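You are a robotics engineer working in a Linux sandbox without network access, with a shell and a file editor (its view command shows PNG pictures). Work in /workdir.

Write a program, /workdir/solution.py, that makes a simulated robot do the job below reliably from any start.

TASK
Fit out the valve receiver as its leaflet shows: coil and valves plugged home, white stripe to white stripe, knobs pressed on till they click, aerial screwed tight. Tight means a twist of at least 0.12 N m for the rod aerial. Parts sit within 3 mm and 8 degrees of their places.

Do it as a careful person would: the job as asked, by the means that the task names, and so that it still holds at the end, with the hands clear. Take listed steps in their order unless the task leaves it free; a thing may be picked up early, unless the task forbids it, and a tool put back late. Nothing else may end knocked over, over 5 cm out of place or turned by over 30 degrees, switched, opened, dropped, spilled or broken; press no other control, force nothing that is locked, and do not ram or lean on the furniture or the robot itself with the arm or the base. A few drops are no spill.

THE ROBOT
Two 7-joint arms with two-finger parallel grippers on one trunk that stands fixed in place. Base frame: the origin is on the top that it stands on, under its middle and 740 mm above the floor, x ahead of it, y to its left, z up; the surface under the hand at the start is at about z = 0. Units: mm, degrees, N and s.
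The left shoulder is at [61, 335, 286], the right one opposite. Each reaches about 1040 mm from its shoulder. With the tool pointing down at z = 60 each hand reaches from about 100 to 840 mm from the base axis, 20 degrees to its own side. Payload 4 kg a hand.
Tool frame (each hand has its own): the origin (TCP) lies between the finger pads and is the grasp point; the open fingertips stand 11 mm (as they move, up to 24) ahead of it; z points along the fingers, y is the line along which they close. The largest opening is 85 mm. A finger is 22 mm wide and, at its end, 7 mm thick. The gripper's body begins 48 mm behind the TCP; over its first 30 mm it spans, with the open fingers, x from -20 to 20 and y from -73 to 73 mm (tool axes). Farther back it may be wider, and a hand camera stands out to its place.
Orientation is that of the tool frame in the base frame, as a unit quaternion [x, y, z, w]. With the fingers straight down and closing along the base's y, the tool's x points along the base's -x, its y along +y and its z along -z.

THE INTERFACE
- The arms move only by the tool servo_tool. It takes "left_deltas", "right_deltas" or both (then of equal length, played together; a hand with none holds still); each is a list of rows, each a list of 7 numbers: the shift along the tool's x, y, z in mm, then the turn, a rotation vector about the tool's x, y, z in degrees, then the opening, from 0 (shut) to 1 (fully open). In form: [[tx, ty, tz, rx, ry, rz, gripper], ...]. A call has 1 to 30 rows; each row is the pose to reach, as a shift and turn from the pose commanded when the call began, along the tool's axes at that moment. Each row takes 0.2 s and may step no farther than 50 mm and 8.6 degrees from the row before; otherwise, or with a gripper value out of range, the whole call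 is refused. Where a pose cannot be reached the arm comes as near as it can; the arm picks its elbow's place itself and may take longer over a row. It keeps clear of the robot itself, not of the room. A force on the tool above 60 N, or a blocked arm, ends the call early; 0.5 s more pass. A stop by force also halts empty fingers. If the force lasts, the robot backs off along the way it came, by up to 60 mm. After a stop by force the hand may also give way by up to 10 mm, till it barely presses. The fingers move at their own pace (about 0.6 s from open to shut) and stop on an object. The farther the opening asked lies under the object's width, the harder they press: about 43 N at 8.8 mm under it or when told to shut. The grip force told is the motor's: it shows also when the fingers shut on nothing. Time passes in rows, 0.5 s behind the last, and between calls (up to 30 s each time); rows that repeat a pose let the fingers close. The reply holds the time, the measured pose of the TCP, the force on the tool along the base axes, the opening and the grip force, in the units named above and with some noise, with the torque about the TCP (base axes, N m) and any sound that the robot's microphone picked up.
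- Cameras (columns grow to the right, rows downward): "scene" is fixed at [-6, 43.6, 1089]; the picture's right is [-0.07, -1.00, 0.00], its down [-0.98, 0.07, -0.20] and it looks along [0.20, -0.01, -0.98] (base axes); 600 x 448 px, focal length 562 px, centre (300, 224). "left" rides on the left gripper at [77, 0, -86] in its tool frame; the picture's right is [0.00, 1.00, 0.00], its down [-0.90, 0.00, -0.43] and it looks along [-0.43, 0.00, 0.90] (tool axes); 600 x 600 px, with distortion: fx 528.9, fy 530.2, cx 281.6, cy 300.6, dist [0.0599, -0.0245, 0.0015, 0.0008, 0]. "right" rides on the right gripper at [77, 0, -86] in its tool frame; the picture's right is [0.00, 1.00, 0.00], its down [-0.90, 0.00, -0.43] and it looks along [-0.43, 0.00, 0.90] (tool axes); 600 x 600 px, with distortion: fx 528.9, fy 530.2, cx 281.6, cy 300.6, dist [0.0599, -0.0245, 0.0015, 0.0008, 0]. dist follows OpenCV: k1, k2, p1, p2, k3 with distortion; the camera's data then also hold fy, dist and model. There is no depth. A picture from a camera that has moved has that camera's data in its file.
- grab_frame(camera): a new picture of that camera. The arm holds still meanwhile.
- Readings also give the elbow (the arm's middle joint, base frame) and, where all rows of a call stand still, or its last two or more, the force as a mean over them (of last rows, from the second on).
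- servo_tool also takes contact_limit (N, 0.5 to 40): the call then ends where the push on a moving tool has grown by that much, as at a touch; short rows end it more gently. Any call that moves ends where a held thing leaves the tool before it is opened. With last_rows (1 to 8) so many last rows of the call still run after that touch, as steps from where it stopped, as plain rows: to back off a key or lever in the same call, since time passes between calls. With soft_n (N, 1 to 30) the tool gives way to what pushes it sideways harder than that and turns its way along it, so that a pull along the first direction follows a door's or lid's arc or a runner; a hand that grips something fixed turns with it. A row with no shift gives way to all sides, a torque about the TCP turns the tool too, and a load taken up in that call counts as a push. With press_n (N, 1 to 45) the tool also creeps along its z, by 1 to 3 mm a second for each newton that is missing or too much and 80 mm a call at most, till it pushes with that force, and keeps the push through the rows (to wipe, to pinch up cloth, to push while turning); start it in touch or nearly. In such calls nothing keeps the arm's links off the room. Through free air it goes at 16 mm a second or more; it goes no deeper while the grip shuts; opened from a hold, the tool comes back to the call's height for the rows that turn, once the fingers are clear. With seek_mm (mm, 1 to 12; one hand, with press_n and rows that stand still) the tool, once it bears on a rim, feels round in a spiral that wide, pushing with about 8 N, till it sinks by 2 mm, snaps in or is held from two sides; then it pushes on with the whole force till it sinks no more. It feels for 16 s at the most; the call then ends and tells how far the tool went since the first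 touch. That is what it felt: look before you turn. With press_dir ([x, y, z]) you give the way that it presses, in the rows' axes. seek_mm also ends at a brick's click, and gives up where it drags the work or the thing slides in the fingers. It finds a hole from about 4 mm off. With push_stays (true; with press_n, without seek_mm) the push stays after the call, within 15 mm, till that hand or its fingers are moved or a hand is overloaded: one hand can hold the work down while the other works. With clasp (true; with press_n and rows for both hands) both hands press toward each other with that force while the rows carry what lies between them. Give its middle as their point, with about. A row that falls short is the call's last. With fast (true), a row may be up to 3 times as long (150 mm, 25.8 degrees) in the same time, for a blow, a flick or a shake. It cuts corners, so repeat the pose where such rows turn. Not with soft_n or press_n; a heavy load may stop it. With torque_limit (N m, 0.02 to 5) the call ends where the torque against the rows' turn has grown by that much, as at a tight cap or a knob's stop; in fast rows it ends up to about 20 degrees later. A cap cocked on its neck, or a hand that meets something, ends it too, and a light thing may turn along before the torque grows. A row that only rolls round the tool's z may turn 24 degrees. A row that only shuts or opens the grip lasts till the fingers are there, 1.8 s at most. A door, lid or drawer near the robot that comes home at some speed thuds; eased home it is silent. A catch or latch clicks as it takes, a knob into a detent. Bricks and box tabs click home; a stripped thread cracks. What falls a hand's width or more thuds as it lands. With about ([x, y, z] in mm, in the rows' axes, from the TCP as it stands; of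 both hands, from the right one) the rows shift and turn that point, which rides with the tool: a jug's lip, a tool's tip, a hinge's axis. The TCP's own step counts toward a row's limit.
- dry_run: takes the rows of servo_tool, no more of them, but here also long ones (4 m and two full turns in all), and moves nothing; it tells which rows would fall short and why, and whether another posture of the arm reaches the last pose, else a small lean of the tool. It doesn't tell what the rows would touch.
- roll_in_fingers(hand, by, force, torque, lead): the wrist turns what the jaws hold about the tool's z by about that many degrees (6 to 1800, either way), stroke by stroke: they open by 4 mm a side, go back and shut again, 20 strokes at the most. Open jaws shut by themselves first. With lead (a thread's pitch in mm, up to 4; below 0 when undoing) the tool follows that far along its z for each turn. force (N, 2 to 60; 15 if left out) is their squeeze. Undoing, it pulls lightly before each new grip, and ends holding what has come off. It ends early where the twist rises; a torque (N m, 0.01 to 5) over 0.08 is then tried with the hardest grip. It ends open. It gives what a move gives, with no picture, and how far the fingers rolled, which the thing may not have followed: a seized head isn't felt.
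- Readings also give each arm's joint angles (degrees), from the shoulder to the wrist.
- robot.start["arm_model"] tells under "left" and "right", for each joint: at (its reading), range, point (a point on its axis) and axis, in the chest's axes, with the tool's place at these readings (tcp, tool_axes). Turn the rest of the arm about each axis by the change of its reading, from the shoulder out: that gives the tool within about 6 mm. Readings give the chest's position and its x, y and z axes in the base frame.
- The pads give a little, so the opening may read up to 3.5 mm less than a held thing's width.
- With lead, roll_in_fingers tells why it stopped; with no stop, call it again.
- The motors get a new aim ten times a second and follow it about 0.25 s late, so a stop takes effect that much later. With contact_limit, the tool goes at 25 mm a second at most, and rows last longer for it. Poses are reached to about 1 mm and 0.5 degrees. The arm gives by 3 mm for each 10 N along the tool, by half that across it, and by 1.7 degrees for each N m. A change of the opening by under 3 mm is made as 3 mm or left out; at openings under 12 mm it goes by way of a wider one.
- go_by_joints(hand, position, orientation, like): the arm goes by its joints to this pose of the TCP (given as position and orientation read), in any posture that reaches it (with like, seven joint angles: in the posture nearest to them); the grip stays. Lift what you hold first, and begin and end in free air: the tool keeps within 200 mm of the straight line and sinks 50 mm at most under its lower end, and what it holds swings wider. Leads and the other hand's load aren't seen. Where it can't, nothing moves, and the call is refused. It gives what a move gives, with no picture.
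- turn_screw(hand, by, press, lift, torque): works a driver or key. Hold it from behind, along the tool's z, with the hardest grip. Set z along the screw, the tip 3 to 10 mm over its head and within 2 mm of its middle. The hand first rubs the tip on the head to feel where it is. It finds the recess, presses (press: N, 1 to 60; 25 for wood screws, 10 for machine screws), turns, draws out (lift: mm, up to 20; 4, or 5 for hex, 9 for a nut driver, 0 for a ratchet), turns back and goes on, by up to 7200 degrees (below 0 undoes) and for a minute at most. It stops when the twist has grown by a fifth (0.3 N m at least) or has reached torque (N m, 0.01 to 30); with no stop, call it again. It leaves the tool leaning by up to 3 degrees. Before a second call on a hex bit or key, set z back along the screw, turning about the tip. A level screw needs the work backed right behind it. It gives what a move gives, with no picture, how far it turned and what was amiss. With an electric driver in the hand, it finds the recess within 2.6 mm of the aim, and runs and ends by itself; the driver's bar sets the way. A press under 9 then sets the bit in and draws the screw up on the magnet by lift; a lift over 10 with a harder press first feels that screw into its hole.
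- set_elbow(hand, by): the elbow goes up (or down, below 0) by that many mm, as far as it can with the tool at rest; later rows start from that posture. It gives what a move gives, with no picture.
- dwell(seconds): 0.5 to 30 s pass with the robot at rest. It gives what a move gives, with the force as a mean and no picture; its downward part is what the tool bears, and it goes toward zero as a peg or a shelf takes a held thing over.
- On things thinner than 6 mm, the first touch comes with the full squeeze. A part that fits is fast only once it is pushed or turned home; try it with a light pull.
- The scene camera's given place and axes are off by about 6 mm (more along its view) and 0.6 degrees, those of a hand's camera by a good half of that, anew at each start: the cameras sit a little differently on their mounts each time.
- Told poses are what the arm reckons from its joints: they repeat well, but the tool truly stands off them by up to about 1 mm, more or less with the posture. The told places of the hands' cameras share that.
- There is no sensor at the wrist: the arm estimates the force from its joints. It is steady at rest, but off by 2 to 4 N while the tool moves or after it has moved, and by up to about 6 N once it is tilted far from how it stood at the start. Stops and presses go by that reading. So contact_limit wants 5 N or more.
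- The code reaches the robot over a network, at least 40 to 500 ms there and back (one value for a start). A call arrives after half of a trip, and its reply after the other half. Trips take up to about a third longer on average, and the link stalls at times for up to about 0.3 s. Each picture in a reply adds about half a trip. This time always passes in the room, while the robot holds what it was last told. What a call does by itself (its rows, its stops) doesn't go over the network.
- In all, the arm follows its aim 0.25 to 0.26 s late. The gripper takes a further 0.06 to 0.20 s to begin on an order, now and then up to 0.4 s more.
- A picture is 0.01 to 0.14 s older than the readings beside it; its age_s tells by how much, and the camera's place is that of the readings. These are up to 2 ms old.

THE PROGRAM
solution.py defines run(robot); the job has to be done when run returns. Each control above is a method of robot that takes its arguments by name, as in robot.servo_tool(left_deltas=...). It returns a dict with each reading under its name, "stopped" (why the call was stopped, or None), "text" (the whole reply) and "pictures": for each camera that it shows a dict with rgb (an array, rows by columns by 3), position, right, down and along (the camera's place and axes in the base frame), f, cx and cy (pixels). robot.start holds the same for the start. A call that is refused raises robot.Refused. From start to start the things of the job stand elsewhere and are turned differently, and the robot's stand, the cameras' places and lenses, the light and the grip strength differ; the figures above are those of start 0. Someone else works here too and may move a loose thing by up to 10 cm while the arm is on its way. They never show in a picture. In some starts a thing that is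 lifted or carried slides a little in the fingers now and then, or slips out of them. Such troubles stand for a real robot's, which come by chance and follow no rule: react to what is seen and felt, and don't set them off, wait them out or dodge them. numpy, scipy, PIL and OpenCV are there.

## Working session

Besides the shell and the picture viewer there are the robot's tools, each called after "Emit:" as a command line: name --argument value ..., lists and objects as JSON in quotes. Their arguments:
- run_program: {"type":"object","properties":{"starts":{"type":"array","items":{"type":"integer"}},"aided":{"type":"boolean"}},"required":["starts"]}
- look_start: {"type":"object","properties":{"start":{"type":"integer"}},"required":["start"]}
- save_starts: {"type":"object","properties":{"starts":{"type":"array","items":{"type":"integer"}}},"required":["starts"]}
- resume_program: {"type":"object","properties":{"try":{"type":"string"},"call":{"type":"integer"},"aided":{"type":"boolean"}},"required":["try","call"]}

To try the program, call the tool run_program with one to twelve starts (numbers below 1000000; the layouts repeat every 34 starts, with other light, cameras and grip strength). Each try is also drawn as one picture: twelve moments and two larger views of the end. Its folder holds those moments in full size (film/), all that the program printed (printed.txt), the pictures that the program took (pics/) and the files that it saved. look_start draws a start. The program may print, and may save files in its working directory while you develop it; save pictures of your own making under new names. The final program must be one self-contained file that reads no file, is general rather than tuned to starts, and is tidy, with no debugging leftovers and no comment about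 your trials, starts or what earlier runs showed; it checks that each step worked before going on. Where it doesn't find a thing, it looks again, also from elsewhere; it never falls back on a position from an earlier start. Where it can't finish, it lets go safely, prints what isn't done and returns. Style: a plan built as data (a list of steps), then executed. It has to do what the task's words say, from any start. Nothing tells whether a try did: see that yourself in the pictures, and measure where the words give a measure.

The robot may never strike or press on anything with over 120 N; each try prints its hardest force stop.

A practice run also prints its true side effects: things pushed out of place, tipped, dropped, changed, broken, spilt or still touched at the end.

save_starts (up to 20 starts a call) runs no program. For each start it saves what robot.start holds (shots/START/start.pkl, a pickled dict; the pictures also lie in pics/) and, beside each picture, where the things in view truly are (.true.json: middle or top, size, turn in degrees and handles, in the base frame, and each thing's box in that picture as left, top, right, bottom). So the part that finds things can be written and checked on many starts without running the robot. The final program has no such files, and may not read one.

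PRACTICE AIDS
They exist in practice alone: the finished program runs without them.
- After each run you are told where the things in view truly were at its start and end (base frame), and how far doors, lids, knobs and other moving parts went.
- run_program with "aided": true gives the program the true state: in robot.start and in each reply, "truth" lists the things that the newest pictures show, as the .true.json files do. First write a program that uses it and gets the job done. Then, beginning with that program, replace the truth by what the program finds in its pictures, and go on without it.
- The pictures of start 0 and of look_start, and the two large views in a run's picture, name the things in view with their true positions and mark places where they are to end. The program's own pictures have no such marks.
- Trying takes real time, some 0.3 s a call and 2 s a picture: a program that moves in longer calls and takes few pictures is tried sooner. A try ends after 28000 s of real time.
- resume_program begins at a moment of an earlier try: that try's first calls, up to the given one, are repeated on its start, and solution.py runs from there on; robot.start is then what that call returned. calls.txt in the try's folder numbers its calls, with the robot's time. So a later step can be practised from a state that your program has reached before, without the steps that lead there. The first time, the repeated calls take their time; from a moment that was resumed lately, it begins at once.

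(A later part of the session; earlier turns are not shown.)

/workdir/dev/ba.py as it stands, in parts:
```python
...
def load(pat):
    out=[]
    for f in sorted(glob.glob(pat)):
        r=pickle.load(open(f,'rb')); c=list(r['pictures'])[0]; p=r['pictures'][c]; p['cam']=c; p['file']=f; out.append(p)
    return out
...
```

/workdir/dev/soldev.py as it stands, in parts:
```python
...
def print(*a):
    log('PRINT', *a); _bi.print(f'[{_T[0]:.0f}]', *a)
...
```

Emit:
run_program --starts '[4,5,8,11,12,14,15,16,18,19,20,21]'

```text
start 4: the program ran to its end; ended at 1249 s after 558 calls; force stops 0; side effects: none; picture: runs/030_start4/film.png
truly, at the start (base frame, mm): receiver cabinet middle [328.0, -68.0, 49.0], turned -93.0 degrees; green coil middle [442.0, -110.0, 25.0], turned 3.0 degrees; red valve middle [206.0, 26.0, 24.0], turned -160.0 degrees; gold valve middle [230.0, -374.0, 24.0], turned 89.0 degrees; silver valve middle [455.0, 211.0, 26.0], turned 45.0 degrees; clear valve middle [331.0, 300.0, 26.0], turned 28.0 degrees; small cream knob middle [416.0, 266.0, 19.0], turned -67.0 degrees; large orange knob middle [393.0, -395.0, 19.0], turned 22.0 degrees; rod aerial middle [224.0, -307.0, 88.0], turned 87.0 degrees; valve receiver leaflet middle [639.0, -85.0, 133.0], turned -87.0 degrees; beige work board middle [318.0, -68.0, 17.0], turned -93.0 degrees
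truly, at the end (base frame, mm): receiver cabinet middle [329.0, -68.0, 49.0], turned -93.0 degrees; green coil middle [370.0, 53.0, 119.0], turned -93.0 degrees; red valve middle [366.0, -9.0, 124.0], turned -93.0 degrees; gold valve middle [362.0, -70.0, 125.0], turned -93.0 degrees; silver valve middle [359.0, -132.0, 129.0], turned -93.0 degrees; clear valve middle [355.0, -194.0, 133.0], turned -93.0 degrees; small cream knob middle [299.0, 34.0, 86.0], turned 118.0 degrees; large orange knob middle [291.0, -96.0, 86.0], turned -12.0 degrees; rod aerial middle [281.0, -190.0, 142.0], turned -82.0 degrees; folded yellow t-shirt middle [117.0, -705.0, 31.0], turned -89.0 degrees; folded yellow t-shirt middle [120.0, -701.0, 10.0], turned -91.0 degrees
[717] Trouble: the left hand did not get hold of the cream knob.
[1248] The receiver is fitted out.
cpu 66 t 1248

start 5: the program ran to its end; ended at 1229 s after 502 calls; force stops 0; side effects: none; picture: runs/030_start5/film.png
truly, at the start (base frame, mm): receiver cabinet middle [234.0, -64.0, 49.0], turned -95.0 degrees; green coil middle [250.0, -344.0, 25.0], turned -103.0 degrees; red valve middle [193.0, 283.0, 24.0], turned 125.0 degrees; gold valve middle [434.0, -314.0, 24.0], turned 129.0 degrees; silver valve middle [435.0, 20.0, 26.0], turned -97.0 degrees; clear valve middle [376.0, 286.0, 28.0], turned 73.0 degrees; small cream knob middle [277.0, 281.0, 19.0], turned 132.0 degrees; large orange knob middle [341.0, -349.0, 19.0], turned 49.0 degrees; rod aerial middle [231.0, -281.0, 88.0], turned 90.0 degrees; valve receiver leaflet middle [599.0, -45.0, 133.0], turned -90.0 degrees; beige work board middle [311.0, -36.0, 17.0], turned -90.0 degrees
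truly, at the end (base frame, mm): receiver cabinet middle [234.0, -64.0, 49.0], turned -96.0 degrees; green coil middle [279.0, 56.0, 119.0], turned -96.0 degrees; red valve middle [273.0, -5.0, 124.0], turned -96.0 degrees; gold valve middle [267.0, -67.0, 125.0], turned -96.0 degrees; silver valve middle [262.0, -129.0, 129.0], turned -96.0 degrees; clear valve middle [256.0, -191.0, 133.0], turned -96.0 degrees; small cream knob middle [207.0, 39.0, 86.0], turned -104.0 degrees; large orange knob middle [195.0, -90.0, 86.0], turned -47.0 degrees; rod aerial middle [182.0, -184.0, 142.0], turned 173.0 degrees; folded yellow t-shirt middle [67.0, -655.0, 31.0], turned -89.0 degrees; folded yellow t-shirt middle [70.0, -651.0, 10.0], turned -91.0 degrees
[700] Trouble: the clear valve has shifted in the right hand.
[1228] The receiver is fitted out.
cpu 58 t 1228

start 8: the program ran to its end; ended at 1209 s after 550 calls; force stops 1, the hardest at 60 N; side effects: none; picture: runs/030_start8/film.png
truly, at the start (base frame, mm): receiver cabinet middle [306.0, 18.0, 46.0], turned -168.0 degrees; green coil middle [555.0, -350.0, 22.0], turned -96.0 degrees; red valve middle [243.0, 238.0, 24.0], turned -127.0 degrees; gold valve middle [486.0, -277.0, 24.0], turned 25.0 degrees; silver valve middle [482.0, -146.0, 26.0], turned -63.0 degrees; clear valve middle [495.0, 156.0, 28.0], turned 20.0 degrees; small cream knob middle [318.0, 292.0, 19.0], turned -36.0 degrees; large orange knob middle [324.0, -439.0, 19.0], turned -96.0 degrees; rod aerial middle [281.0, -331.0, 88.0], turned 90.0 degrees; valve receiver leaflet middle [643.0, -86.0, 133.0], turned -91.0 degrees; beige work board middle [361.0, -86.0, 17.0], turned -90.0 degrees
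truly, at the end (base frame, mm): receiver cabinet middle [307.0, 18.0, 46.0], turned -168.0 degrees; green coil middle [434.0, 10.0, 119.0], turned -168.0 degrees; red valve middle [373.0, -3.0, 123.0], turned -168.0 degrees; gold valve middle [313.0, -15.0, 123.0], turned -168.0 degrees; silver valve middle [252.0, -28.0, 126.0], turned -168.0 degrees; clear valve middle [191.0, -41.0, 129.0], turned -168.0 degrees; small cream knob middle [396.0, 74.0, 86.0], turned 70.0 degrees; large orange knob middle [269.0, 47.0, 83.0], turned 153.0 degrees; rod aerial middle [176.0, 31.0, 137.0], turned -27.0 degrees; folded yellow t-shirt middle [117.0, -705.0, 31.0], turned -89.0 degrees; folded yellow t-shirt middle [120.0, -701.0, 10.0], turned -91.0 degrees
[721] Trouble: the left hand did not get where it should.
[777] Trouble: the cream knob does not show in the left hand.
[1209] The receiver is fitted out.
cpu 58 t 1209

start 11: the program ran to its end; ended at 1047 s after 342 calls; force stops 0; side effects: none; picture: runs/030_start11/film.png
truly, at the start (base frame, mm): receiver cabinet middle [316.0, 29.0, 49.0], turned -69.0 degrees; green coil middle [470.0, -274.0, 25.0], turned 81.0 degrees; red valve middle [216.0, 305.0, 24.0], turned -151.0 degrees; gold valve middle [349.0, -396.0, 20.0], turned -127.0 degrees; silver valve middle [413.0, 327.0, 26.0], turned -115.0 degrees; clear valve middle [439.0, 375.0, 28.0], turned -83.0 degrees; small cream knob middle [511.0, 274.0, 19.0], turned -121.0 degrees; large orange knob middle [317.0, -294.0, 19.0], turned -153.0 degrees; rod aerial middle [281.0, -231.0, 88.0], turned 90.0 degrees; beige work board middle [361.0, 14.0, 17.0], turned -90.0 degrees; valve receiver leaflet middle [648.0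, 13.0, 133.0], turned -90.0 degrees
truly, at the end (base frame, mm): receiver cabinet middle [316.0, 29.0, 49.0], turned -69.0 degrees; green coil middle [732.0, -484.0, 16.0], turned -7.0 degrees; red valve middle [216.0, 305.0, 24.0], turned -150.0 degrees; gold valve middle [349.0, -396.0, 20.0], turned -127.0 degrees; silver valve middle [413.0, 327.0, 26.0], turned -115.0 degrees; clear valve middle [439.0, 375.0, 28.0], turned -83.0 degrees; small cream knob middle [511.0, 274.0, 19.0], turned -120.0 degrees; large orange knob middle [317.0, -294.0, 19.0], turned -152.0 degrees; rod aerial middle [281.0, -231.0, 88.0], turned 90.0 degrees; folded yellow t-shirt middle [117.0, -605.0, 31.0], turned -89.0 degrees; folded yellow t-shirt middle [120.0, -601.0, 10.0], turned -91.0 degrees
[123] Trouble: the green coil slipped out of the right hand.
[201] Trouble: there is no room to take hold of the green coil.
[284] Trouble: there is no room to take hold of the green coil.
[367] Trouble: there is no room to take hold of the green coil.
[453] Trouble: there is no room to take hold of the green coil.
[536] Trouble: there is no room to take hold of the green coil.
[619] Trouble: there is no room to take hold of the green coil.
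[701] Trouble: there is no room to take hold of the green coil.
[787] Trouble: there is no room to take hold of the green coil.
[869] Trouble: there is no room to take hold of the green coil.
[953] Trouble: there is no room to take hold of the green coil.
[1036] Trouble: there is no room to take hold of the green coil.
[1047] Not done: plug in the green coil; plug in the red valve; plug in the gold valve; plug in the silver valve; plug in the clear valve; press on the cream knob; press on the orange knob; screw on the aerial; take the hands clear.
cpu 300 t 1047

start 12: the program ran to its end; ended at 1267 s after 533 calls; force stops 0; side effects: none; picture: runs/030_start12/film.png
truly, at the start (base frame, mm): receiver cabinet middle [230.0, -80.0, 49.0], turned -121.0 degrees; green coil middle [420.0, -380.0, 25.0], turned 109.0 degrees; red valve middle [147.0, 192.0, 24.0], turned 164.0 degrees; gold valve middle [435.0, -299.0, 24.0], turned -123.0 degrees; silver valve middle [313.0, 238.0, 26.0], turned 140.0 degrees; clear valve middle [433.0, 108.0, 28.0], turned -56.0 degrees; small cream knob middle [298.0, 274.0, 19.0], turned -44.0 degrees; large orange knob middle [311.0, -459.0, 19.0], turned -91.0 degrees; rod aerial middle [236.0, -338.0, 88.0], turned 91.0 degrees; valve receiver leaflet middle [592.0, -124.0, 133.0], turned -90.0 degrees; beige work board middle [311.0, -92.0, 17.0], turned -89.0 degrees
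truly, at the end (base frame, mm): receiver cabinet middle [230.0, -80.0, 49.0], turned -121.0 degrees; green coil middle [323.0, 8.0, 119.0], turned -121.0 degrees; red valve middle [291.0, -45.0, 124.0], turned -121.0 degrees; gold valve middle [259.0, -97.0, 125.0], turned -121.0 degrees; silver valve middle [227.0, -151.0, 129.0], turned -121.0 degrees; clear valve middle [195.0, -204.0, 133.0], turned -121.0 degrees; small cream knob middle [251.0, 24.0, 86.0], turned 48.0 degrees; large orange knob middle [183.0, -87.0, 86.0], turned -152.0 degrees; rod aerial middle [131.0, -166.0, 142.0], turned -161.0 degrees; folded yellow t-shirt middle [67.0, -705.0, 31.0], turned -89.0 degrees; folded yellow t-shirt middle [70.0, -701.0, 10.0], turned -91.0 degrees
[736] Trouble: the clear valve has shifted in the right hand.
[1267] The receiver is fitted out.
cpu 64 t 1267

start 14: the program ran to its end; ended at 1229 s after 535 calls; force stops 0; side effects: none; picture: runs/030_start14/film.png
truly, at the start (base frame, mm): receiver cabinet middle [320.0, -49.0, 49.0], turned -90.0 degrees; green coil middle [421.0, -431.0, 25.0], turned -141.0 degrees; red valve middle [193.0, 52.0, 24.0], turned 174.0 degrees; gold valve middle [480.0, -62.0, 24.0], turned 67.0 degrees; silver valve middle [381.0, 208.0, 26.0], turned 117.0 degrees; clear valve middle [289.0, 247.0, 28.0], turned -94.0 degrees; small cream knob middle [375.0, 284.0, 19.0], turned -57.0 degrees; large orange knob middle [288.0, -386.0, 19.0], turned 20.0 degrees; rod aerial middle [281.0, -331.0, 88.0], turned 90.0 degrees; valve receiver leaflet middle [637.0, -100.0, 133.0], turned -90.0 degrees; beige work board middle [361.0, -86.0, 17.0], turned -90.0 degrees
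truly, at the end (base frame, mm): receiver cabinet middle [320.0, -48.0, 49.0], turned -90.0 degrees; green coil middle [354.0, 75.0, 119.0], turned -90.0 degrees; red valve middle [354.0, 13.0, 124.0], turned -90.0 degrees; gold valve middle [354.0, -48.0, 125.0], turned -90.0 degrees; silver valve middle [354.0, -111.0, 129.0], turned -90.0 degrees; clear valve middle [353.0, -173.0, 133.0], turned -90.0 degrees; small cream knob middle [284.0, 52.0, 86.0], turned 123.0 degrees; large orange knob middle [284.0, -78.0, 86.0], turned -102.0 degrees; rod aerial middle [279.0, -172.0, 142.0], turned -68.0 degrees; folded yellow t-shirt middle [117.0, -705.0, 31.0], turned -89.0 degrees; folded yellow t-shirt middle [120.0, -701.0, 10.0], turned -91.0 degrees
[1229] The receiver is fitted out.
cpu 73 t 1229

start 15: the program ran to its end; ended at 2727 s after 1779 calls; force stops 0; side effects: none; picture: runs/030_start15/film.png
truly, at the start (base frame, mm): receiver cabinet middle [283.0, -87.0, 46.0], turned -12.0 degrees; green coil middle [362.0, -468.0, 24.0], turned -45.0 degrees; red valve middle [218.0, 275.0, 24.0], turned 159.0 degrees; gold valve middle [286.0, -431.0, 24.0], turned 46.0 degrees; silver valve middle [418.0, 286.0, 25.0], turned -29.0 degrees; clear valve middle [418.0, 209.0, 28.0], turned -66.0 degrees; small cream knob middle [303.0, 285.0, 19.0], turned 155.0 degrees; large orange knob middle [484.0, -394.0, 19.0], turned 112.0 degrees; rod aerial middle [278.0, -332.0, 88.0], turned 91.0 degrees; beige work board middle [355.0, -86.0, 17.0], turned -89.0 degrees; valve receiver leaflet middle [642.0, -87.0, 133.0], turned -89.0 degrees
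truly, at the end (base frame, mm): receiver cabinet middle [283.0, -87.0, 46.0], turned -12.0 degrees; green coil middle [433.0, 39.0, 25.0], turned 134.0 degrees; red valve middle [218.0, 275.0, 24.0], turned 159.0 degrees; gold valve middle [281.0, -434.0, 24.0], turned -147.0 degrees; silver valve middle [418.0, 286.0, 25.0], turned -28.0 degrees; clear valve middle [418.0, 209.0, 28.0], turned -66.0 degrees; small cream knob middle [303.0, 284.0, 19.0], turned 155.0 degrees; large orange knob middle [484.0, -394.0, 19.0], turned 112.0 degrees; rod aerial middle [278.0, -332.0, 88.0], turned 91.0 degrees; folded yellow t-shirt middle [117.0, -705.0, 31.0], turned -89.0 degrees; folded yellow t-shirt middle [120.0, -701.0, 10.0], turned -91.0 degrees
[367] Trouble: the green coil cannot be taken by its top.
[579] Trouble: the green coil cannot be taken by its top.
[792] Trouble: the green coil cannot be taken by its top.
[1005] Trouble: the green coil cannot be taken by its top.
[1228] Trouble: the green coil cannot be taken by its top.
[1444] Trouble: the green coil cannot be taken by its top.
[1656] Trouble: the green coil cannot be taken by its top.
[1868] Trouble: the green coil cannot be taken by its top.
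[2087] Trouble: the green coil cannot be taken by its top.
[2298] Trouble: the green coil cannot be taken by its top.
[2509] Trouble: the green coil cannot be taken by its top.
[2721] Trouble: the green coil cannot be taken by its top.
[2727] Not done: plug in the green coil; plug in the red valve; plug in the gold valve; plug in the silver valve; plug in the clear valve; press on the cream knob; press on the orange knob; screw on the aerial; take the hands clear.
cpu 344 t 2727

start 16: the program ran to its end; ended at 1146 s after 537 calls; force stops 0; side effects: none; picture: runs/030_start16/film.png
truly, at the start (base frame, mm): receiver cabinet middle [332.0, -51.0, 49.0], turned 77.0 degrees; green coil middle [489.0, -323.0, 25.0], turned 44.0 degrees; red valve middle [184.0, -124.0, 23.0], turned -146.0 degrees; gold valve middle [476.0, -61.0, 24.0], turned 80.0 degrees; silver valve middle [500.0, 229.0, 26.0], turned 4.0 degrees; clear valve middle [296.0, 289.0, 26.0], turned 168.0 degrees; small cream knob middle [420.0, 281.0, 19.0], turned 1.0 degrees; large orange knob middle [426.0, -418.0, 19.0], turned 39.0 degrees; rod aerial middle [281.0, -331.0, 88.0], turned 90.0 degrees; valve receiver leaflet middle [645.0, -90.0, 133.0], turned -90.0 degrees; beige work board middle [361.0, -86.0, 17.0], turned -90.0 degrees
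truly, at the end (base frame, mm): receiver cabinet middle [333.0, -51.0, 49.0], turned 77.0 degrees; green coil middle [271.0, -164.0, 119.0], turned 77.0 degrees; red valve middle [285.0, -103.0, 124.0], turned 77.0 degrees; gold valve middle [299.0, -44.0, 125.0], turned 77.0 degrees; silver valve middle [314.0, 17.0, 129.0], turned 77.0 degrees; clear valve middle [328.0, 78.0, 133.0], turned 77.0 degrees; small cream knob middle [344.0, -157.0, 86.0], turned -92.0 degrees; large orange knob middle [375.0, -30.0, 86.0], turned 16.0 degrees; rod aerial middle [400.0, 60.0, 142.0], turned -50.0 degrees; folded yellow t-shirt middle [117.0, -705.0, 31.0], turned -89.0 degrees; folded yellow t-shirt middle [120.0, -701.0, 10.0], turned -91.0 degrees
[251] Trouble: the red valve slipped out of the right hand.
[1146] The receiver is fitted out.
cpu 66 t 1146

start 18: the program ran to its end; ended at 1204 s after 521 calls; force stops 0; side effects: none; picture: runs/030_start18/film.png
truly, at the start (base frame, mm): receiver cabinet middle [315.0, -63.0, 46.0], turned -4.0 degrees; green coil middle [499.0, -247.0, 25.0], turned 11.0 degrees; red valve middle [195.0, 105.0, 24.0], turned 46.0 degrees; gold valve middle [384.0, -429.0, 21.0], turned 176.0 degrees; silver valve middle [406.0, 319.0, 26.0], turned -137.0 degrees; clear valve middle [501.0, 227.0, 28.0], turned -137.0 degrees; small cream knob middle [345.0, 337.0, 19.0], turned 175.0 degrees; large orange knob middle [413.0, -368.0, 19.0], turned 122.0 degrees; rod aerial middle [281.0, -281.0, 88.0], turned 90.0 degrees; valve receiver leaflet middle [637.0, -50.0, 133.0], turned -90.0 degrees; beige work board middle [361.0, -36.0, 17.0], turned -90.0 degrees
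truly, at the end (base frame, mm): receiver cabinet middle [315.0, -63.0, 46.0], turned -4.0 degrees; green coil middle [193.0, -20.0, 115.0], turned -4.0 degrees; red valve middle [255.0, -25.0, 121.0], turned -4.0 degrees; gold valve middle [316.0, -30.0, 123.0], turned -4.0 degrees; silver valve middle [379.0, -34.0, 128.0], turned -4.0 degrees; clear valve middle [440.0, -39.0, 133.0], turned -4.0 degrees; small cream knob middle [212.0, -92.0, 82.0], turned -17.0 degrees; large orange knob middle [342.0, -102.0, 84.0], turned 68.0 degrees; rod aerial middle [435.0, -113.0, 141.0], turned -56.0 degrees; folded yellow t-shirt middle [117.0, -655.0, 31.0], turned -89.0 degrees; folded yellow t-shirt middle [120.0, -651.0, 10.0], turned -91.0 degrees
[459] Trouble: the gold valve has shifted in the left hand.
[1204] The receiver is fitted out.
cpu 57 t 1204

start 19: the program ran to its end; ended at 1591 s after 690 calls; force stops 0; side effects: none; picture: runs/030_start19/film.png
truly, at the start (base frame, mm): receiver cabinet middle [362.0, -103.0, 49.0], turned -90.0 degrees; green coil middle [312.0, -404.0, 25.0], turned -92.0 degrees; red valve middle [219.0, -3.0, 24.0], turned -61.0 degrees; gold valve middle [482.0, -357.0, 24.0], turned -18.0 degrees; silver valve middle [387.0, 261.0, 26.0], turned -82.0 degrees; clear valve middle [353.0, 142.0, 70.0], turned -90.0 degrees; small cream knob middle [475.0, 37.0, 19.0], turned 28.0 degrees; large orange knob middle [471.0, -152.0, 19.0], turned 123.0 degrees; rod aerial middle [270.0, -347.0, 88.0], turned 90.0 degrees; valve receiver leaflet middle [637.0, -100.0, 133.0], turned -90.0 degrees; beige work board middle [352.0, -103.0, 17.0], turned -90.0 degrees
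truly, at the end (base frame, mm): receiver cabinet middle [362.0, -103.0, 49.0], turned -90.0 degrees; green coil middle [397.0, 21.0, 119.0], turned -90.0 degrees; red valve middle [397.0, -41.0, 124.0], turned -90.0 degrees; gold valve middle [396.0, -103.0, 125.0], turned -90.0 degrees; silver valve middle [396.0, -165.0, 129.0], turned -90.0 degrees; clear valve middle [395.0, -227.0, 133.0], turned -90.0 degrees; small cream knob middle [327.0, -3.0, 86.0], turned -3.0 degrees; large orange knob middle [326.0, -133.0, 86.0], turned -112.0 degrees; rod aerial middle [321.0, -227.0, 142.0], turned -74.0 degrees; folded yellow t-shirt middle [117.0, -705.0, 31.0], turned -89.0 degrees; folded yellow t-shirt middle [120.0, -701.0, 10.0], turned -91.0 degrees
[303] Trouble: the red valve has shifted in the right hand.
[349] Trouble: the red valve has shifted in the right hand.
[396] Trouble: the red valve has shifted in the right hand.
[587] Trouble: the gold valve has shifted in the left hand.
[742] Trouble: the silver valve has shifted in the right hand.
[883] Trouble: the clear valve has shifted in the right hand.
[1191] Trouble: the rod aerial does not sit on its stud.
[1243] Trouble: the rod aerial does not sit on its stud.
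[1295] Trouble: the rod aerial does not sit on its stud.
[1591] The receiver is fitted out.
cpu 73 t 1591

start 20: the program ran to its end; ended at 1275 s after 545 calls; force stops 0; side effects: none; picture: runs/030_start20/film.png
truly, at the start (base frame, mm): receiver cabinet middle [351.0, -83.0, 49.0], turned -92.0 degrees; green coil middle [390.0, -407.0, 25.0], turned 7.0 degrees; red valve middle [205.0, -62.0, 24.0], turned 119.0 degrees; gold valve middle [260.0, -385.0, 24.0], turned -110.0 degrees; silver valve middle [413.0, 266.0, 26.0], turned 2.0 degrees; clear valve middle [348.0, 162.0, 70.0], turned -92.0 degrees; small cream knob middle [400.0, 213.0, 19.0], turned 22.0 degrees; large orange knob middle [352.0, -418.0, 19.0], turned 169.0 degrees; rod aerial middle [254.0, -326.0, 88.0], turned 88.0 degrees; valve receiver leaflet middle [637.0, -100.0, 133.0], turned -90.0 degrees; beige work board middle [341.0, -83.0, 17.0], turned -92.0 degrees
truly, at the end (base frame, mm): receiver cabinet middle [351.0, -84.0, 49.0], turned -92.0 degrees; green coil middle [389.0, 39.0, 119.0], turned -92.0 degrees; red valve middle [387.0, -23.0, 124.0], turned -92.0 degrees; gold valve middle [385.0, -84.0, 125.0], turned -92.0 degrees; silver valve middle [383.0, -147.0, 129.0], turned -92.0 degrees; clear valve middle [381.0, -209.0, 133.0], turned -92.0 degrees; small cream knob middle [318.0, 17.0, 86.0], turned 119.0 degrees; large orange knob middle [314.0, -113.0, 86.0], turned 137.0 degrees; rod aerial middle [307.0, -206.0, 142.0], turned -180.0 degrees; folded yellow t-shirt middle [117.0, -705.0, 31.0], turned -89.0 degrees; folded yellow t-shirt middle [120.0, -701.0, 10.0], turned -91.0 degrees
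[500] Trouble: the left hand did not get where it should.
[651] Trouble: the silver valve has shifted in the right hand.
[1275] The receiver is fitted out.
cpu 69 t 1275

start 21: the program ran to its end; ended at 1453 s after 609 calls; force stops 0; side effects: none; picture: runs/030_start21/film.png
truly, at the start (base frame, mm): receiver cabinet middle [305.0, -81.0, 49.0], turned -89.0 degrees; green coil middle [369.0, -382.0, 25.0], turned -81.0 degrees; red valve middle [160.0, -111.0, 24.0], turned 16.0 degrees; gold valve middle [260.0, -440.0, 24.0], turned -24.0 degrees; silver valve middle [419.0, 125.0, 26.0], turned -51.0 degrees; clear valve middle [420.0, -33.0, 28.0], turned 5.0 degrees; small cream knob middle [427.0, 214.0, 19.0], turned -156.0 degrees; large orange knob middle [359.0, -490.0, 10.0], turned -154.0 degrees; rod aerial middle [219.0, -328.0, 88.0], turned 91.0 degrees; valve receiver leaflet middle [592.0, -70.0, 133.0], turned -90.0 degrees; beige work board middle [295.0, -81.0, 17.0], turned -89.0 degrees
truly, at the end (base frame, mm): receiver cabinet middle [305.0, -81.0, 49.0], turned -89.0 degrees; green coil middle [337.0, 43.0, 119.0], turned -89.0 degrees; red valve middle [338.0, -19.0, 124.0], turned -89.0 degrees; gold valve middle [339.0, -81.0, 124.0], turned -89.0 degrees; silver valve middle [339.0, -143.0, 129.0], turned -89.0 degrees; clear valve middle [341.0, -205.0, 134.0], turned -89.0 degrees; small cream knob middle [267.0, 18.0, 86.0], turned 28.0 degrees; large orange knob middle [269.0, -112.0, 86.0], turned 105.0 degrees; rod aerial middle [266.0, -206.0, 142.0], turned -150.0 degrees; folded yellow t-shirt middle [67.0, -705.0, 31.0], turned -89.0 degrees; folded yellow t-shirt middle [70.0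, -701.0, 10.0], turned -91.0 degrees
[743] Trouble: the clear valve has shifted in the left hand.
[792] Trouble: the clear valve has shifted in the left hand.
[842] Trouble: the clear valve has shifted in the left hand.
[1453] The receiver is fitted out.
cpu 63 t 1453
```

```bash
cd /workdir; tmp/L 030 15 60 330 170 | grep -v "pic\|dry\|confirm_cab\|go_by" | grep -v "confirm \(red\|silver\|clear\|cream\|orange\|rod\)" | cut -c1-150 | head -90
```

```text
 84.8 > find_parts 
 84.8 find red valve False -
 84.8 find orange knob True 0.40 [485.8 -393.5 6.7] [-1 -1 100]
 84.8 find green coil True 0.33 [359. -439. 27.9] [13 -97 -19]
 84.8 find rod aerial True 0.44 [279.1 -332.5 24.2] [0 0 100]
 84.8 find gold valve True 0.35 [307.2 -461.5 21.] [-56 83 -1]
 84.8 find cream knob False -
 84.8 find silver valve False -
 84.8 find clear valve True 0.53 [462.9 203.9 24.8] [-99 9 9]
 122.3 find red valve False -
 122.3 find cream knob False -
 122.3 find silver valve True 0.49 [410.1 244.2 23.5] [23 97 4]
 122.3 > push_home green coil
 122.3 > close_in green coil
 122.3 choose_grasp green coil right cost 10 w 29/49 at [360.2 -448.3 39.8] lean 11 on part [-13.4 -0.1 7.]
 133.2 #36 servo r [350. -506.2 329.6] J [-27 4 5 98 0 78 1] F [-0.3 -1.8 -0.3] w 49.2 0.0 tz -0.05 
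 133.2 > look_twice right
 142.3 confirm green coil True 0.39 [358. -438.7 30.7] [14 -97 -19]
 142.3 confirm gold valve True 0.43 [305.8 -461.5 22.] [-55 84 2]
 142.3 confirm green coil True 0.39 [358. -438.7 30.7] [14 -97 -19]
 142.3 choose_grasp green coil right cost 10 w 29/49 at [359.4 -448.1 42.5] lean 11 on part [-13.4 -0. 7.]
 144.8 #44 servo r [361.3 -459.8 245.] J [-33 12 -1 106 -9 69 134] F [-0.1 -0.9 2.3] w 49.2 0.1 tz -0.1 
 146.6 #45 servo r [360.7 -459.2 100.7] J [-34 26 -3 120 -11 42 138] F [0. -1.2 1.3] w 49.2 0.1 tz 0.03 
 146.6 confirm green coil True 0.36 [358.2 -438.5 31.] [14 -97 -20]
 146.6 confirm gold valve True 0.43 [305.9 -461.4 21.9] [-55 84 2]
 146.6 confirm green coil True 0.36 [358.2 -438.5 31.] [14 -97 -20]
 146.6 choose_grasp green coil right cost 10 w 29/49 at [360.1 -451.8 42.] lean 11 on part [-13.4 -0. 11.]
 149.2 #47 servo r [361.6 -462.8 101.1] J [-33 26 -1 119 -12 42 140] F [-1. -1.2 0.7] w 49.2 0.1 tz -0.05 
 152.6 #48 servo r [359.7 -451.4 42.4] J [-33 34 -3 123 -14 31 141] F [-0.2 -2.9 2.2] w 49.2 0.0 tz 0.0 {'cl': 8}
 154.5 #49 servo r [359.8 -451.6 42.7] J [-33 34 -3 123 -14 31 141] F [-0.3 -3. 2.5] w 29.6 40.7 tz 0.01 
 156.2 #50 servo r [360. -451.6 67.1] J [-33 30 -3 122 -13 35 140] F [-0.9 -3.6 -0.4] w 29.6 40.0 tz -0.28 
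 158.2 #51 servo r [359.5 -451.2 264.4] J [-33 10 -2 105 -9 72 132] F [-0.3 -2. 0.5] w 29.6 40.9 tz -0.18 
 158.2 > hand_over right
 158.2 check_hold right [12.2 0.2 13.2] [-100. -0. -0.2]
 158.2 > put_down right
 169.4 #54 servo r [445.3 51.8 75.1] J [45 45 0 84 0 51 1] F [-0.6 -1. 1.2] w 29.6 40.7 tz -0.05 
 174.4 #55 servo r [446.5 51.9 40.7] J [44 48 0 85 0 47 1] F [-0.4 -1.4 0.4] w 29.6 40.7 tz -0.06 {'cl': 5.0} STOP
 175.7 #56 servo r [446.1 51.7 39.9] J [44 49 0 84 0 47 1] F [-0.1 -1.8 0.5] w 29.6 40.9 tz -0.04 {'cl': 5.0} STOP
 176.9 #57 servo r [446.1 51.7 39.8] J [44 48 0 85 0 46 1] F [-0.7 -1.1 0.8] w 50.0 0.0 tz -0.11 
 178.2 #58 servo r [445.9 52. 100.4] J [44 43 0 83 0 54 1] F [-0.8 -1.2 2.5] w 50.0 0.1 tz -0.08 
 180.0 #59 servo r [446.3 52.1 241.4] J [44 34 -1 71 0 75 1] F [0.4 -1.1 0.8] w 50.0 0.0 tz -0.27 
 180.0 > close_in green coil
 180.0 choose_grasp green coil left cost 13 w 29/49 at [447.1 52.5 40.2] lean 1 on part [-13.4 -0.1 11.]
 186.3 #61 servo l [341.6 333.8 329.8] J [4 -4 5 106 0 78 0] F [0.3 -1.1 1.4] w 49.2 0.1 tz 0.06 
 186.3 > look_twice left
 193.5 confirm green coil True 0.51 [454.6 58. 25.] [-71 -71 2]
 193.5 confirm green coil True 0.51 [454.6 58. 25.] [-71 -71 2]
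 193.5 choose_grasp green coil left cost 13 w 29/49 at [447. 50.5 38.6] lean 1 on part [-13.4 -0.1 11.]
 195.7 #69 servo l [448.4 51.1 245.1] J [35 26 0 84 -1 70 -79] F [0.3 -0.3 1.2] w 49.2 0.1 tz -0.02 
 197.6 #70 servo l [448. 51.4 98.7] J [35 36 0 97 -2 47 -78] F [-0.2 -2.1 0.2] w 49.2 0.1 tz 0.11 
 197.6 confirm green coil True 0.51 [454.9 58.1 25.5] [-71 -71 2]
 197.6 confirm green coil True 0.51 [454.9 58.1 25.5] [-71 -71 2]
 197.6 choose_grasp green coil left cost 13 w 29/49 at [447.3 50.4 39.1] lean 1 on part [-13.4 -0.1 11.]
 199.9 #72 servo l [448. 51.4 98.8] J [35 36 0 97 -2 47 -78] F [-0.1 -2. 0.2] w 49.2 0.0 tz 0.11 
 203.2 #73 servo l [447.1 50.5 39.1] J [35 43 0 99 -2 38 -78] F [1.2 -1.3 1.] w 49.2 0.0 tz 0.14 {'cl': 8}
 204.9 #74 servo l [447.2 50.5 39.4] J [35 42 0 99 -2 38 -78] F [1.3 -1.5 0.8] w 29.6 40.5 tz 0.15 
 206.5 #75 servo l [447. 50.8 63.8] J [35 40 0 99 -2 42 -78] F [-0.1 -0.2 -0.5] w 29.6 40.6 tz -0.18 
 208.6 #76 servo l [447.2 50.8 251.4] J [36 26 1 84 -2 71 -79] F [0.7 -1.2 -0.8] w 29.6 40.7 tz -0.07 
 208.6 > hand_over left
 208.6 check_hold left [11.7 0.8 13.5] [-100. -0.3 0.1]
 208.6 > put_down left
 213.4 #79 servo l [446.6 52.7 75.4] J [36 38 1 99 0 43 -81] F [-0.5 -0.7 0.1] w 29.6 40.9 tz 0.04 
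 218.1 #80 servo l [446.7 52.7 40.3] J [36 42 1 100 -1 38 -81] F [-1. 0. 2.7] w 29.6 40.7 tz 0.06 {'cl': 5.0} STOP
 219.4 #81 servo l [446.8 52.7 40.2] J [36 42 1 100 -1 38 -80] F [-0.3 -2.1 1.8] w 29.6 40.8 tz 0.07 {'cl': 5.0} STOP
 220.6 #82 servo l [446.8 52.7 40.1] J [36 42 1 100 -1 38 -80] F [-0.3 -2.2 1.6] w 50.0 0.0 tz 0.06 
 221.8 #83 servo l [446.5 52.7 100.1] J [36 36 1 98 -1 46 -80] F [-0.2 -0.1 0.7] w 50.0 0.0 tz 0.04 
 223.7 #84 servo l [446.6 52.8 241.1] J [36 26 2 86 -1 69 -80] F [-1.2 -1.3 -0.3] w 50.0 0.0 tz -0.1 
 223.7 > close_in green coil
 223.7 choose_grasp green coil left cost 13 w 29/49 at [447.8 52.7 40.1] lean 0 on part [-13.4 -0.1 11.]
 225.4 #85 servo l [446.6 52.7 240.7] J [36 26 2 86 -1 69 -80] F [-1.2 -1.3 -0.2] w 50.0 0.0 tz -0.09 
 225.4 > look_twice left
 229.3 confirm green coil True 0.53 [454.4 60.5 24.5] [-70 -71 3]
 229.3 confirm green coil True 0.53 [454.4 60.5 24.4] [-70 -71 3]
 229.3 choose_grasp green coil left cost 13 w 29/49 at [446.9 52.9 38.2] lean 2 on part [-13.4 -0.1 11.]
 231.4 #93 servo l [448.2 54. 245.3] J [35 26 1 85 -2 70 -78] F [1.5 -0.9 1.1] w 50.0 0.0 tz 0.07 
 233.3 #94 servo l [447.7 54.2 97.7] J [34 36 -1 97 -2 47 -79] F [-1.1 -1.3 1.] w 50.0 0.0 tz 0.1 
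 233.3 confirm green coil True 0.52 [454.8 60.5 25.3] [-70 -71 2]
 233.3 confirm green coil True 0.52 [454.8 60.5 25.3] [-70 -71 2]
 233.3 choose_grasp green coil left cost 13 w 29/49 at [447.2 52.8 39.] lean 1 on part [-13.4 -0.1 11.]
 235.6 #96 servo l [448.2 54. 98.9] J [34 36 -1 97 -2 47 -79] F [-0.3 -1.7 0.5] w 50.0 0.0 tz 0.06 
 239.0 #97 servo l [446.7 52.7 38.7] J [34 42 0 100 -2 38 -79] F [0.8 -0.3 2.] w 50.0 0.2 tz 0.14 {'cl': 8}
 240.8 #98 servo l [446.8 52.7 38.8] J [34 42 0 100 -2 38 -79] F [0.8 -0.2 2.2] w 29.6 41.0 tz 0.15 
 242.4 #99 servo l [446.8 53. 64.2] J [35 40 0 99 -2 41 -79] F [-0.8 0.4 0.7] w 29.6 40.7 tz -0.22 
 244.4 #100 servo l [446.8 52.9 250.3] J [35 25 1 84 -2 70 -79] F [-0.1 -1.1 0.8] w 29.6 40.9 tz 0.01 
 244.4 > hand_over left
 244.4 check_hold left [12.4 0.4 13.1] [-100. 0.6 -0.2]
 244.4 > put_down left
 249.3 #103 servo l [446.3 52.1 74.3] J [37 39 1 99 -1 43 -80] F [0.7 -0.4 0.9] w 29.6 41.2 tz 0.14 
 254.1 #104 servo l [446.4 51.8 40.4] J [36 42 1 100 -1 38 -80] F [-1.1 -1. 2.4] w 29.6 40.5 tz 0.03 {'cl': 5.0} STOP
 255.6 #105 servo l [446.4 52.5 39.3] J [36 42 1 100 -1 38 -80] F [-0.5 -1.1 1.] w 29.6 40.7 tz -0.01 {'cl': 5.0} STOP
```

```bash
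cd /workdir && tmp/L 030 11 95 290 170 | grep -v "pic\|dry\|confirm_cab" | grep -v "confirm \(red\|silver\|clear\|cream\|orange\|rod\|gold\)" | cut -c1-150 | head -50; cat tmp/pp.py
```

```text
 100.2 #25 servo r [317.2 28.6 250.] J [54 21 0 92 0 67 -110] F [-0.4 0.3 0.] w 49.1 0.0 tz -0.14 
 100.2 > look_twice right
 108.2 #29 go_by r [517.6 -360.1 244.9] J [-12 28 -2 82 -9 77 29] F [1.2 0.6 -1.] w 49.1 0.1 tz -0.13 
 109.4 #31 go_by r [495.1 -282.5 245.] J [-3 24 -2 88 -11 73 22] F [-0.3 -0.7 -0.7] w 49.1 0.0 tz -0.14 
 109.4 confirm green coil True 0.49 [498.1 -264.4 24.8] [-95 -30 3]
 109.4 confirm green coil True 0.49 [498.2 -264.5 24.8] [-95 -30 3]
 109.4 choose_grasp green coil right cost 20 w 29/49 at [493.2 -270.2 44.] lean 12 on part [-19. 4. 7.]
 111.5 #33 servo r [498.5 -281.5 244.7] J [-3 25 -2 88 -11 73 22] F [-0.3 -1.1 0.1] w 49.1 0.0 tz -0.08 
 113.2 #34 servo r [498.3 -281.9 101.8] J [-3 36 -3 100 -12 51 26] F [1.1 -1.4 0.2] w 49.1 0.1 tz 0.1 
 113.2 confirm green coil True 0.47 [498.7 -264.7 26.2] [-95 -30 2]
 113.2 confirm green coil True 0.48 [498.7 -264.6 26.3] [-95 -30 2]
 113.2 choose_grasp green coil right cost 18 w 29/49 at [493.7 -270.5 45.4] lean 12 on part [-19. 4. 7.]
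 115.6 #36 servo r [498.6 -281.7 104.2] J [-3 36 -3 100 -12 51 26] F [0.7 -0.3 -0.2] w 49.1 0.0 tz 0.01 
 118.7 #37 servo r [493.4 -270.6 44.9] J [-2 41 -3 103 -14 41 28] F [1.5 0.2 -1.] w 49.1 0.1 tz 0.13 {'cl': 8}
 120.2 #38 servo r [493.4 -270.7 45.] J [-2 41 -3 103 -14 41 28] F [1.6 0. -1.] w 30.0 41.5 tz 0.14 
 121.7 #39 servo r [493.7 -270.6 70.3] J [-2 38 -2 103 -14 45 27] F [1.4 -1.2 -0.8] w 30.0 41.8 tz -0.14 
 123.2 #40 servo r [493.2 -270.6 201.2] J [-1 26 -2 94 -11 65 22] F [0.5 1.3 0.7] w 0.0 33.5 tz -0.04 stopped in row 5 (right hand): the held thing le
 123.2 TROUBLE the green coil slipped out of the right hand
 123.2 PRINT Trouble: the green coil slipped out of the right hand.
 123.2 > recover 
 124.4 #41 servo r [493.2 -270.6 244.9] J [-1 24 -2 89 -11 72 21] F [1.8 -1.5 -0.7] w 0.0 33.8 tz -0.14 
 124.4 > push_home green coil
 124.4 > find_again green coil
 126.4 #42 go_by l [307.1 309.7 389.2] J [8 -28 0 116 4 67 -10] F [2.4 2. -1.] w 85.0 0.0 tz -0.21 
 129.3 #44 go_by r [306.9 -450.3 389.] J [-48 -21 0 113 -20 71 51] F [0.2 0.5 -0.6] w 0.0 33.6 tz 0.02 
 130.7 #45 servo r [307.1 -450.2 388.9] J [-48 -21 0 113 -20 71 51] F [0.2 0.4 -0.5] w 85.0 0.1 tz 0.01 
 136.7 #47 go_by r [307.4 -200.5 389.2] J [46 -20 -1 112 19 71 -51] F [-1.1 0. -1.6] w 85.0 0.0 tz -0.1 
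 140.2 #49 go_by r [348.9 -404.9 329.9] J [-11 -1 4 104 0 78 0] F [-0.6 -1.4 -0.3] w 85.0 0.1 tz -0.1 
 144.2 #50 go_by l [307.4 49.8 389.2] J [62 -1 -6 98 24 74 -72] F [1.1 1. 0.3] w 85.0 0.0 tz -0.23 
 144.2 find green coil False -
 144.2 find green coil False -
 157.2 #52 go_by l [331.9 310.2 407.] J [5 -10 1 97 0 87 -5] F [2.1 -0.2 0.4] w 85.0 0.1 tz 0.03 
 159.4 #54 go_by r [331.5 -450. 407.6] J [-23 -6 3 94 -2 87 26] F [1.6 1.2 -0.9] w 85.0 0.2 tz -0.07 
 162.9 #56 go_by r [331.4 -200. 406.8] J [24 -5 -4 94 2 87 -27] F [1.2 0.2 -1.8] w 85.0 0.1 tz -0.13 
 165.6 #58 go_by r [349. -405.4 329.8] J [-8 -1 6 104 0 78 0] F [-0.1 -0.6 -0.2] w 85.0 0.0 tz -0.08 
 168.6 #59 go_by l [331.6 49.1 407.1] J [46 8 -3 80 5 89 -49] F [2.4 -0.9 -1.3] w 85.0 0.1 tz -0.04 
 168.6 find green coil False -
 168.6 find green coil False -
 182.3 #61 go_by l [396.9 310.1 384.8] J [8 -24 0 123 7 41 -11] F [2.2 -0.5 -0.8] w 85.0 0.0 tz 0.01 
 186.0 #63 go_by r [397.1 -450.3 385.2] J [-41 -17 1 120 -34 50 58] F [0.6 1.8 -1.3] w 85.0 0.1 tz -0.33 
 192.7 #65 go_by r [397.6 -200.3 384.8] J [40 -16 -2 119 34 50 -58] F [0.1 0.4 -1.5] w 85.0 0.0 tz -0.22 
 196.4 #67 go_by r [349. -404.3 330.] J [-7 -1 7 104 0 78 0] F [0.6 0.1 -2.1] w 85.0 0.1 tz -0.14 
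 200.7 #68 go_by l [397. 49.7 384.3] J [56 2 -8 104 42 61 -80] F [1.5 0.4 -1.6] w 85.0 0.1 tz -0.25 
 200.7 find green coil True 0.42 [732.4 -452.6 17.9] [-12 -99 6]
 200.7 > close_in green coil
 200.7 TROUBLE there is no room to take hold of the green coil
 200.7 PRINT Trouble: there is no room to take hold of the green coil.
 200.7 > recover 
 200.7 > push_home green coil
 200.7 > find_again green coil
import sys; sys.path.insert(0,'dev')
from rp import *
d=sys.argv[1]; ns=[int(x) for x in sys.argv[2].split(',')]; size=int(sys.argv[3]) if len(sys.argv)>3 else 450; cols=int(sys.argv[4]) if len(sys.argv)>4 else 3
R=Replay(d); k=0; ims=[]; idx={}
for i,(n,a,r) in enumerate(R.calls):
    if isinstance(r,str): continue
    for c in r['pictures']: idx[i+1]=R.files[k]; k+=1
for n in ns:
    j=min(idx,key=lambda j:abs(j-n)); im=cv2.resize(cv2.imread(idx[j]),(size,size),interpolation=cv2.INTER_AREA); cv2.putText(im,f'#{j}',(3,14),0,0.5,(0,255,255),1); ims.append(im)
mont(ims,min(cols,len(ims)),'/workdir/tmp/a.png')
```

```bash
cd /workdir && python - <<'E'
import pickle,glob,numpy as np
np.set_printoptions(suppress=True,precision=1)
for f in sorted(glob.glob('runs/0[23][059]_start*/rec.pkl')):
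    r=pickle.load(open(f,'rb')); b,l=r['scene'][:2]
    if b is None: continue
    d=np.linalg.inv(b)@l
    print(f[5:-8],b[:2,3],l[:2,3],d[:2,3],round(np.degrees(np.arctan2(l[1,0],l[0,0]))))
E
python tmp/pp.py runs/030_start15 2,4,6,9 500 2
```

```text
025_start0 [309.2 -36.5] [497. -52.] [187.8 -15.4] 0
025_start1 [310.   14.9] [494. -34.] [184.1 -48.7] 0
025_start10 [ 360.8 -135.1] [ 545. -217.] [184.1 -82.2] 0
025_start13 [310.4 -36.6] [494. -49.] [183.6 -12.5] 0
025_start17 [308.1  12.5] [497.  44.] [188.9  31.4] 1
025_start2 [360.7 -85.8] [ 545. -103.] [184.3 -17.3] 0
025_start29 [352.5  -4.7] [542.   2.] [189.3   9.2] 0
025_start3 [360.8  15.1] [554.  29.] [193.2  13.8] 0
025_start30 [342.  -80.8] [ 548. -100.] [205.4 -25. ] -1
025_start6 [360.6 -84.8] [ 548. -103.] [187.4 -18.2] -1
025_start7 [360.6  13.9] [548. 104.] [187.5  89.8] 0
025_start9 [361.6 -83.8] [545. -94.] [183.4 -10.4] 0
029_start10 [ 360.  -134.7] [ 544. -217.] [183.9 -82.5] 0
029_start13 [311.8 -36.7] [493. -49.] [181.2 -12.4] 0
029_start17 [308.1  13.3] [496.  44.] [187.9  30.8] 1
029_start9 [359.8 -85.2] [544. -94.] [184.3  -8.3] 0
030_start11 [360.   15.4] [553.  14.] [193.  -1.] -1
030_start12 [310.9 -90.6] [ 496. -127.] [184.3 -40.1] 0
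030_start14 [360.7 -85.1] [ 541. -100.] [180.3 -15.2] 0
030_start15 [355.8 -86.3] [181. 221.] [-171.6  309.1] 1
030_start16 [360.6 -85.6] [550. -91.] [189.4  -5.4] 0
030_start18 [360.7 -35.6] [544. -49.] [183.3 -13.3] 0
030_start19 [ 350.4 -103.2] [ 544. -100.] [193.6   4.4] -1
030_start20 [340.3 -81.8] [ 541. -100.] [201.2 -11.6] 0
030_start21 [294.3 -81.8] [499. -70.] [204.9   8.6] 0
030_start4 [316.6 -67.5] [544. -91.] [228.3 -10.7] 3
030_start5 [310.2 -36.9] [505. -43.] [194.8  -6.3] -1
030_start8 [361.8 -85.1] [547. -82.] [185.2   3.2] -2
```

View /workdir/tmp/a.png

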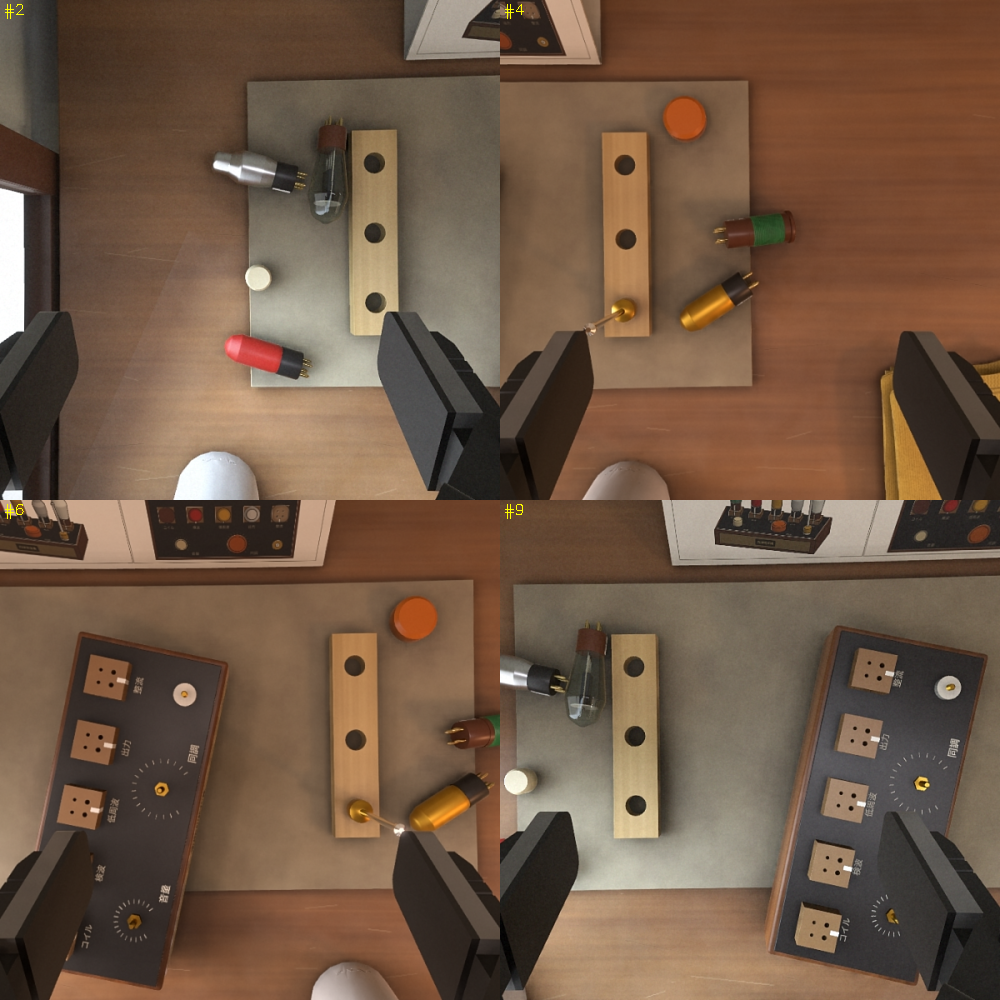

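```bash
cd /workdir && python tmp/pp.py runs/030_start11 64,66 500 2; cat tmp/t33.py
```

```text
import sys; sys.path.insert(0,'tmp')
from t25 import *
np.set_printoptions(precision=0,suppress=True)
s=int(sys.argv[1]); J=make(s); S=J.scene; p=next(p for p in PARTS if p.name.startswith(sys.argv[2]))
for q in PARTS[:PARTS.index(p)]: S.loose.pop(q); S.seated.append(q)
for k in range(7):
    t=time.time(); g=J.choose_grasp(p); T=S.loose[p]
    print(s,p.name,T[:3,3],T[:3,2]*100,g.hand.side,round(float(g.cost)),'at',g.tool[:3,3],'lean',round(angle_between(g.tool[:3,2],-UP)),(inverse(T)@g.tool)[:3,3],g.shove,g.rolls,f'{time.time()-t:.1f}s')
    if g.shove is None: break
    S.loose[p]=pose(g.shove/2 if g.rolls else g.shove-SHOVE_GAP*unit(g.shove))@T
```

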